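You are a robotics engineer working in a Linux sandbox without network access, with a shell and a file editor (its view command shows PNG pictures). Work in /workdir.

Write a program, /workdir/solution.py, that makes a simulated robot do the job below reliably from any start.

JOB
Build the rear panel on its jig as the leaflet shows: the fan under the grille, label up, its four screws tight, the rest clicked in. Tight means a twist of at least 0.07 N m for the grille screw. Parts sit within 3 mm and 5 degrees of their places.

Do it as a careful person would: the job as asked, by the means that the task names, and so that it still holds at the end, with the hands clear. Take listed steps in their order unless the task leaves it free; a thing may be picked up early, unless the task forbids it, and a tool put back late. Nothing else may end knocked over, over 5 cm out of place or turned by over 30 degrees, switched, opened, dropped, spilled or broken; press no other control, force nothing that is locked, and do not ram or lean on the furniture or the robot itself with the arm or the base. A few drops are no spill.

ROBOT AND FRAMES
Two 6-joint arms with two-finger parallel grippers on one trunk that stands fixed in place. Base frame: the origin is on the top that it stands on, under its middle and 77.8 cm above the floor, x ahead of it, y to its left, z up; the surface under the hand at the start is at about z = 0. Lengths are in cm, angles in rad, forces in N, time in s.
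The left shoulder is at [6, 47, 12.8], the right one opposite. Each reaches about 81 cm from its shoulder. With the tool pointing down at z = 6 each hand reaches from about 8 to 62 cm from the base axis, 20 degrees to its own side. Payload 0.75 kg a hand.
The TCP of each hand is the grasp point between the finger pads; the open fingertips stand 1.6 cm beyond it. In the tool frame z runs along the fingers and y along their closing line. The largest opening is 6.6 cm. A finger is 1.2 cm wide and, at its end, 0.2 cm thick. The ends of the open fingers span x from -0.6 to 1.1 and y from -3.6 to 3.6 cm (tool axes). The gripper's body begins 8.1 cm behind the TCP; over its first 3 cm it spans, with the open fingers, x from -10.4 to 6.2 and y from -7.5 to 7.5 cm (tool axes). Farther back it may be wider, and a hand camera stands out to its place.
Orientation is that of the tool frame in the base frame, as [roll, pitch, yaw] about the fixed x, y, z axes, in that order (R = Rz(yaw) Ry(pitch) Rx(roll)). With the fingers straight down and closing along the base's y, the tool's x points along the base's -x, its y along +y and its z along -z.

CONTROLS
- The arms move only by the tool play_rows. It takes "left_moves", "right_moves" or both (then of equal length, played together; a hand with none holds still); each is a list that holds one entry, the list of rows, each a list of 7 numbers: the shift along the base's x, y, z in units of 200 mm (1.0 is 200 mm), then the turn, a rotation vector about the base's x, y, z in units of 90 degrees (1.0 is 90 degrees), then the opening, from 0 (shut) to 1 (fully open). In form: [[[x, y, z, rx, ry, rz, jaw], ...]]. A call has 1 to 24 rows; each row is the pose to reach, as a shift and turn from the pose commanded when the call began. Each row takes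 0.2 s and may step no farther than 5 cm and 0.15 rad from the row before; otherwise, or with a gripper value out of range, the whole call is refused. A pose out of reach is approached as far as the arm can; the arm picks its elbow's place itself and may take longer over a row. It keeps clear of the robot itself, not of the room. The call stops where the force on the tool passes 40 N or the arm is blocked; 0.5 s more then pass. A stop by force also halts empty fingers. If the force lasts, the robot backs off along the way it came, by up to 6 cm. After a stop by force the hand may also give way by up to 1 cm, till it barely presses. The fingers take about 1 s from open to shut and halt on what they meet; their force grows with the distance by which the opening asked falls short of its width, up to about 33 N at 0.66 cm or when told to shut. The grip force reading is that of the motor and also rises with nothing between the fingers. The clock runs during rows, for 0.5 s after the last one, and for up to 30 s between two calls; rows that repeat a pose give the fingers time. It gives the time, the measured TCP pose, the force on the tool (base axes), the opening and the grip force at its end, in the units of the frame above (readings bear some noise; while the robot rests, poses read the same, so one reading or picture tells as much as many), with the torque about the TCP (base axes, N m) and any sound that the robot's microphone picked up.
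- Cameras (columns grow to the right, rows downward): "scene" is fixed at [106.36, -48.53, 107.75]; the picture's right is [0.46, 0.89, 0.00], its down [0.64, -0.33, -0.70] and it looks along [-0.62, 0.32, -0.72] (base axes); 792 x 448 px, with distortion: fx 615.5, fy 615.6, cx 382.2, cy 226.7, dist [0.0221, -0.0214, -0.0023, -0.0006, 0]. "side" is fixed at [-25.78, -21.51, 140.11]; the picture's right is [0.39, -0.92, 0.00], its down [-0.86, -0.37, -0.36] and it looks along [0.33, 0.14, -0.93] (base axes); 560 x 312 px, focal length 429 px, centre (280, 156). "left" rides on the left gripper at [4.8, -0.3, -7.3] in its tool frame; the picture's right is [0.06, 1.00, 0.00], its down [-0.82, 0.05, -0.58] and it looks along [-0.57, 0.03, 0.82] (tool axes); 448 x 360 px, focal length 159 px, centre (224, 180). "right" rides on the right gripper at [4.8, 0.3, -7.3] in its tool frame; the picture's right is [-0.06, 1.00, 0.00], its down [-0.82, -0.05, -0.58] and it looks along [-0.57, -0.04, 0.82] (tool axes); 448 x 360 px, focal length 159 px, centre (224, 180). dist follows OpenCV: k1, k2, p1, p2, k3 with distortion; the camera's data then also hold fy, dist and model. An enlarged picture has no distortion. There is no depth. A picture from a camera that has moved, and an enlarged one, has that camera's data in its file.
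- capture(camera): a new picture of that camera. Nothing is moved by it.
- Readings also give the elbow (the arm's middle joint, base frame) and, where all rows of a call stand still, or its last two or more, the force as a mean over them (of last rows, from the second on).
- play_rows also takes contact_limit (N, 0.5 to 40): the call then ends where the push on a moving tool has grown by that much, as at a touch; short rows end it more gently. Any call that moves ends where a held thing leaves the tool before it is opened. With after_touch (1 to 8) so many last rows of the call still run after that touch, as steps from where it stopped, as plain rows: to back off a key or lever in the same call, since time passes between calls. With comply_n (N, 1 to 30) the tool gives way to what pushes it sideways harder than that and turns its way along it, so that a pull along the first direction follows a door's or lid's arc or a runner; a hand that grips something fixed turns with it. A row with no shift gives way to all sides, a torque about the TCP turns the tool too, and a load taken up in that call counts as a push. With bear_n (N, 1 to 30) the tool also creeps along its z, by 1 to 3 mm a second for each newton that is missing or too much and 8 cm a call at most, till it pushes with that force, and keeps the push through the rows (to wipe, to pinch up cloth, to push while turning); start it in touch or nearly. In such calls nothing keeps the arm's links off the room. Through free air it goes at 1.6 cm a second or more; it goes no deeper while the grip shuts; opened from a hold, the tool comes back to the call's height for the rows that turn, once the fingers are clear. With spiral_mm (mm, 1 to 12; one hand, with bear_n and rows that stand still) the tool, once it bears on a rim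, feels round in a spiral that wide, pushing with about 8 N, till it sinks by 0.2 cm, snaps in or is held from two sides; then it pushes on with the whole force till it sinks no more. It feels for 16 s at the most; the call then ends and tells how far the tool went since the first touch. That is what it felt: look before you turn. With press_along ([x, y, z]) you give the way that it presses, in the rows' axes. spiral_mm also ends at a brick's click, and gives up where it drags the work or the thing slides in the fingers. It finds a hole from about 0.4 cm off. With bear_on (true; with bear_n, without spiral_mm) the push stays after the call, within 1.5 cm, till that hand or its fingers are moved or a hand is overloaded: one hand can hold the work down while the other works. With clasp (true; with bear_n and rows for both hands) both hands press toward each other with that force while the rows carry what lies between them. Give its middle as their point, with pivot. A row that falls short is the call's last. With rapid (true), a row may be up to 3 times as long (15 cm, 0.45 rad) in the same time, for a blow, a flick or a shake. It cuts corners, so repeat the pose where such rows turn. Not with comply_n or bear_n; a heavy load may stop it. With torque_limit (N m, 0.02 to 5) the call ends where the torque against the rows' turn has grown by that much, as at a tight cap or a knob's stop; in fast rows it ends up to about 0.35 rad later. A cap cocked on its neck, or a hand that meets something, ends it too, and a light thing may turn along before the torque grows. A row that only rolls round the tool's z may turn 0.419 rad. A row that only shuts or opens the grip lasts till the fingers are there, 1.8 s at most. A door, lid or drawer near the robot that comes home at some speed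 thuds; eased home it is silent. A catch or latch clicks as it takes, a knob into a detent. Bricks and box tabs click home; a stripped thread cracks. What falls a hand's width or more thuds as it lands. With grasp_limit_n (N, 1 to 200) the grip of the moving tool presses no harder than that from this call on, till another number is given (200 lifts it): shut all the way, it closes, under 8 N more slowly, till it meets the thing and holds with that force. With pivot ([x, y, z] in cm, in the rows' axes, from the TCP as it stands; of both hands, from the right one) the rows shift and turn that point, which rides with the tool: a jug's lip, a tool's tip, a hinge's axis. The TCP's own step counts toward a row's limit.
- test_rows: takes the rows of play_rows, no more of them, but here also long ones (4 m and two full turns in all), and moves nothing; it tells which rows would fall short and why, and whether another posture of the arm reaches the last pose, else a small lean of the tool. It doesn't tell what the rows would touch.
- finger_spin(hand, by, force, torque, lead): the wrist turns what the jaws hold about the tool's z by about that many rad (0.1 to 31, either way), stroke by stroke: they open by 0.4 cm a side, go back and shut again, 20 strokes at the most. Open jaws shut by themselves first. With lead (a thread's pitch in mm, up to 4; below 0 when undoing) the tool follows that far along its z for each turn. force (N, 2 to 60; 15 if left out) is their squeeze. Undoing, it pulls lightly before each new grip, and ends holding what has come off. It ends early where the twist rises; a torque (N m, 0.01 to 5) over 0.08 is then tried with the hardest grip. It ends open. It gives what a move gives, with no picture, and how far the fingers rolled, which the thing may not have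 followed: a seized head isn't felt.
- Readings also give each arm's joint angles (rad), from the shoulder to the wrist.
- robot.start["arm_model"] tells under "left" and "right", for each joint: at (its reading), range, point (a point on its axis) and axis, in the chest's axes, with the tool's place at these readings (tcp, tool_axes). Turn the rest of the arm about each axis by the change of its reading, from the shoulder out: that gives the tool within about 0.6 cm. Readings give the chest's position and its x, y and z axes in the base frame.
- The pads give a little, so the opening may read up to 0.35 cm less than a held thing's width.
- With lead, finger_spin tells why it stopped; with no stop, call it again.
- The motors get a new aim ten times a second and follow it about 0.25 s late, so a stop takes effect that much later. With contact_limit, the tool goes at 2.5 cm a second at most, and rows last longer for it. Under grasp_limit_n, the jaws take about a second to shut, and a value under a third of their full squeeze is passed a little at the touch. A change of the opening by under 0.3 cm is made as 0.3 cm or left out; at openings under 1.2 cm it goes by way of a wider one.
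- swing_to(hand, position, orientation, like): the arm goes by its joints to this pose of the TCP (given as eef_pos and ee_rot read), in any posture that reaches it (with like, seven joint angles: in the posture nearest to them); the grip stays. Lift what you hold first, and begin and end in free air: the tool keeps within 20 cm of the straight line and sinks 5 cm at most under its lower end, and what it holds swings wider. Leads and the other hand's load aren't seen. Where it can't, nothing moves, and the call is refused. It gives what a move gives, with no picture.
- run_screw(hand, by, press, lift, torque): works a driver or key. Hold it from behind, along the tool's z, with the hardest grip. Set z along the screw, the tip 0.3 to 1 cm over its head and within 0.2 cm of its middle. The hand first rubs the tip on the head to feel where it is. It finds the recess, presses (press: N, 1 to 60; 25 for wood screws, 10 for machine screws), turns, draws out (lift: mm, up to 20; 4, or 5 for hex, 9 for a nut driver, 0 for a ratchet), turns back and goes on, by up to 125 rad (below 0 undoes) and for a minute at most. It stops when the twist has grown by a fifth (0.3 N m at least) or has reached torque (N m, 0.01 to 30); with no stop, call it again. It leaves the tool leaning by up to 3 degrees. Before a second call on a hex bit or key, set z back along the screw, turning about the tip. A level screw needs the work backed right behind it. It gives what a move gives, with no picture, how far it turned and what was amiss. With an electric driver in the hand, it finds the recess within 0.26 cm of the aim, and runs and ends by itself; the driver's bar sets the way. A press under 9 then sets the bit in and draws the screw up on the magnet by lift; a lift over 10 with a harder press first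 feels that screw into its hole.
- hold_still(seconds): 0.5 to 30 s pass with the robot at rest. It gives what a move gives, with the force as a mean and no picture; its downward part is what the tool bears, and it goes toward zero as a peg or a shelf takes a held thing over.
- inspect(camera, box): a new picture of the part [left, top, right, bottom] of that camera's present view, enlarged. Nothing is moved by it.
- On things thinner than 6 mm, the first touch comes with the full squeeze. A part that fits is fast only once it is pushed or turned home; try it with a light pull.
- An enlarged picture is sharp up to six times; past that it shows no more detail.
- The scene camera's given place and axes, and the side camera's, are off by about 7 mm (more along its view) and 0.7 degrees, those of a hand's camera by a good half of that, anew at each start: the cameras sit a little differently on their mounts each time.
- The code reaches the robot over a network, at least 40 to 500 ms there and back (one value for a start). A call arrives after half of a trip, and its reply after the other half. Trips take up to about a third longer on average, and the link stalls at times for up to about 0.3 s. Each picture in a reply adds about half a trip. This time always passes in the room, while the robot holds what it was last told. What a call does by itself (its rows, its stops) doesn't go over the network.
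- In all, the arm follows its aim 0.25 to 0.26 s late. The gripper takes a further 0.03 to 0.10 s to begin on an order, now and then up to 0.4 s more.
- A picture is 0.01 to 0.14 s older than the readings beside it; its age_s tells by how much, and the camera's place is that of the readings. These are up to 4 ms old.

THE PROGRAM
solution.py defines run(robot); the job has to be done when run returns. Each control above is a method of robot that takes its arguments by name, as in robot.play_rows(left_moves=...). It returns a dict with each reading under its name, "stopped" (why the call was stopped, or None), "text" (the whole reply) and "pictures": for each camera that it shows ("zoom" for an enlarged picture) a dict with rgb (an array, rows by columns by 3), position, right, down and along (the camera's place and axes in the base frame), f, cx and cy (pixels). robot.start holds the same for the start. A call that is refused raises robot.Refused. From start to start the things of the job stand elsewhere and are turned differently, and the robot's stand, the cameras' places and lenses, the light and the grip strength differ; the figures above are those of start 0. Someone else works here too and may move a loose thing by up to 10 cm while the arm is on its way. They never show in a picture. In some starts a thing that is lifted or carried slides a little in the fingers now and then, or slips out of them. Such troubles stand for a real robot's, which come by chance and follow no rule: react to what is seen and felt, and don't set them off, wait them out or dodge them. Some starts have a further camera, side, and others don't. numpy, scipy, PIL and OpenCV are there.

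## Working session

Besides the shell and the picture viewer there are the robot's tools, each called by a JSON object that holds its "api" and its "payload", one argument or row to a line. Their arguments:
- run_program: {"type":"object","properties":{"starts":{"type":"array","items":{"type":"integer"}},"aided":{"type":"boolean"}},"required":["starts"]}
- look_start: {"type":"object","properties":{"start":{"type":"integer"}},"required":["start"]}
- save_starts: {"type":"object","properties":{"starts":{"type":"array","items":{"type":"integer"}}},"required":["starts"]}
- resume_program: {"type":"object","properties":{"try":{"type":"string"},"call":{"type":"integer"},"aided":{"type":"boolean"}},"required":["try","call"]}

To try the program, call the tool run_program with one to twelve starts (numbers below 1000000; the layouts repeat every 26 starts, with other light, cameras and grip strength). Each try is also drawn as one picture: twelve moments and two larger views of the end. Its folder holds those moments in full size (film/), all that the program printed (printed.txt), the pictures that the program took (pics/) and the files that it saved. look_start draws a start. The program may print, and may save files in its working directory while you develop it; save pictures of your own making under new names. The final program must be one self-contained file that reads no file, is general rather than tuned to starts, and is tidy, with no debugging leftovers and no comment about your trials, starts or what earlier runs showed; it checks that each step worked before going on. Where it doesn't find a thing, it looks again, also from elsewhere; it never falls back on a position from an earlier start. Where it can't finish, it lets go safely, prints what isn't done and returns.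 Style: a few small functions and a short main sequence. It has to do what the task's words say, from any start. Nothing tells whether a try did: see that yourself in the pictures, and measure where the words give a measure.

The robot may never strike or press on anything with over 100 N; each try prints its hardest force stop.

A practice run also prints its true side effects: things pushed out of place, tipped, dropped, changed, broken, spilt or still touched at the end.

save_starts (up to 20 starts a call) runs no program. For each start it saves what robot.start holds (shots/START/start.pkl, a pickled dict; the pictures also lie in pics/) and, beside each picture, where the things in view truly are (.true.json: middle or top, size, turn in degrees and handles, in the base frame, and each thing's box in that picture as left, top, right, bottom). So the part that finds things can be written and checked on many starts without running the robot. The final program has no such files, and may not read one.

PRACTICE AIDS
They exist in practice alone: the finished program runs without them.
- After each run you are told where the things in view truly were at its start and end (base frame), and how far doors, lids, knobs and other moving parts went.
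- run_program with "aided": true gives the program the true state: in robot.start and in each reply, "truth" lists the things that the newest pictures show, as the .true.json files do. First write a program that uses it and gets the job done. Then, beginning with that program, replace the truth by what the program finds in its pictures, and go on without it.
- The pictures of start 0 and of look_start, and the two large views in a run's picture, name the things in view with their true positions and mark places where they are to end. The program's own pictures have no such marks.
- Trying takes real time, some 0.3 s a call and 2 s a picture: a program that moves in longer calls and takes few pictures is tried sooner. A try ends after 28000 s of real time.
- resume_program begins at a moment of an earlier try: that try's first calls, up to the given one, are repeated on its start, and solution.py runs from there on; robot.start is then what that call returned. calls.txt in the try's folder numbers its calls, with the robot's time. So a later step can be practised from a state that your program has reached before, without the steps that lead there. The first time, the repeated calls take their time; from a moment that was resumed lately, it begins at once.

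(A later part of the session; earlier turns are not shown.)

View /workdir/w/m.png

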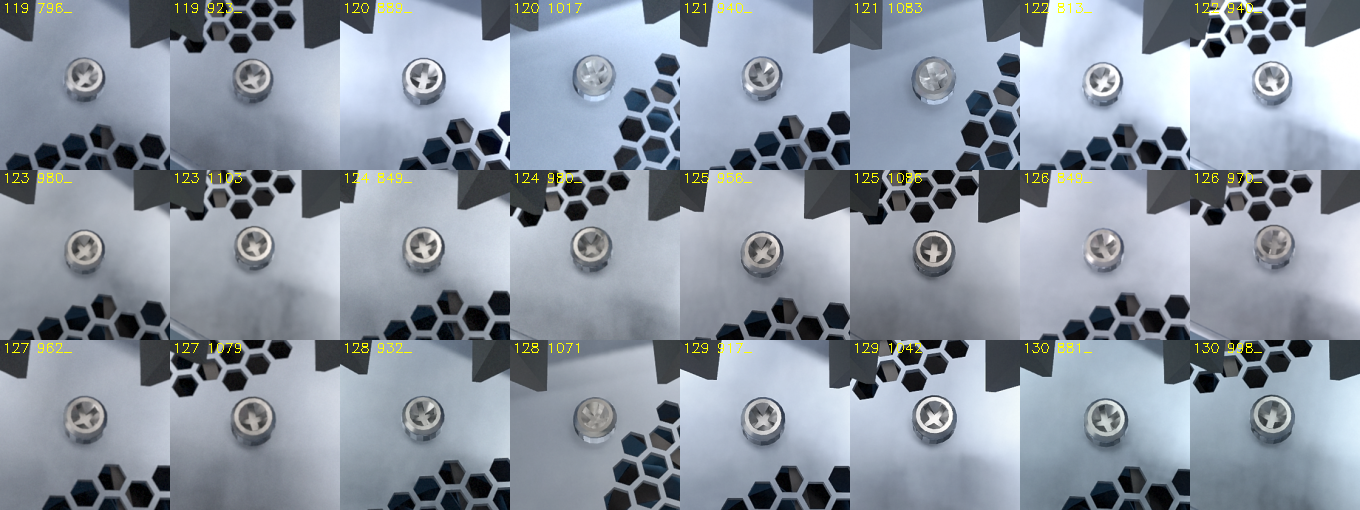

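```bash
cd /workdir && cmp solution.py w/final_088.py && echo same && wc -l solution.py && python3 -m py_compile solution.py && echo compiles && grep -nE "open\(|pickle|imread|imwrite|np\.load|np\.save|truth" solution.py | head
```

```text
same
1756 solution.py
compiles
```

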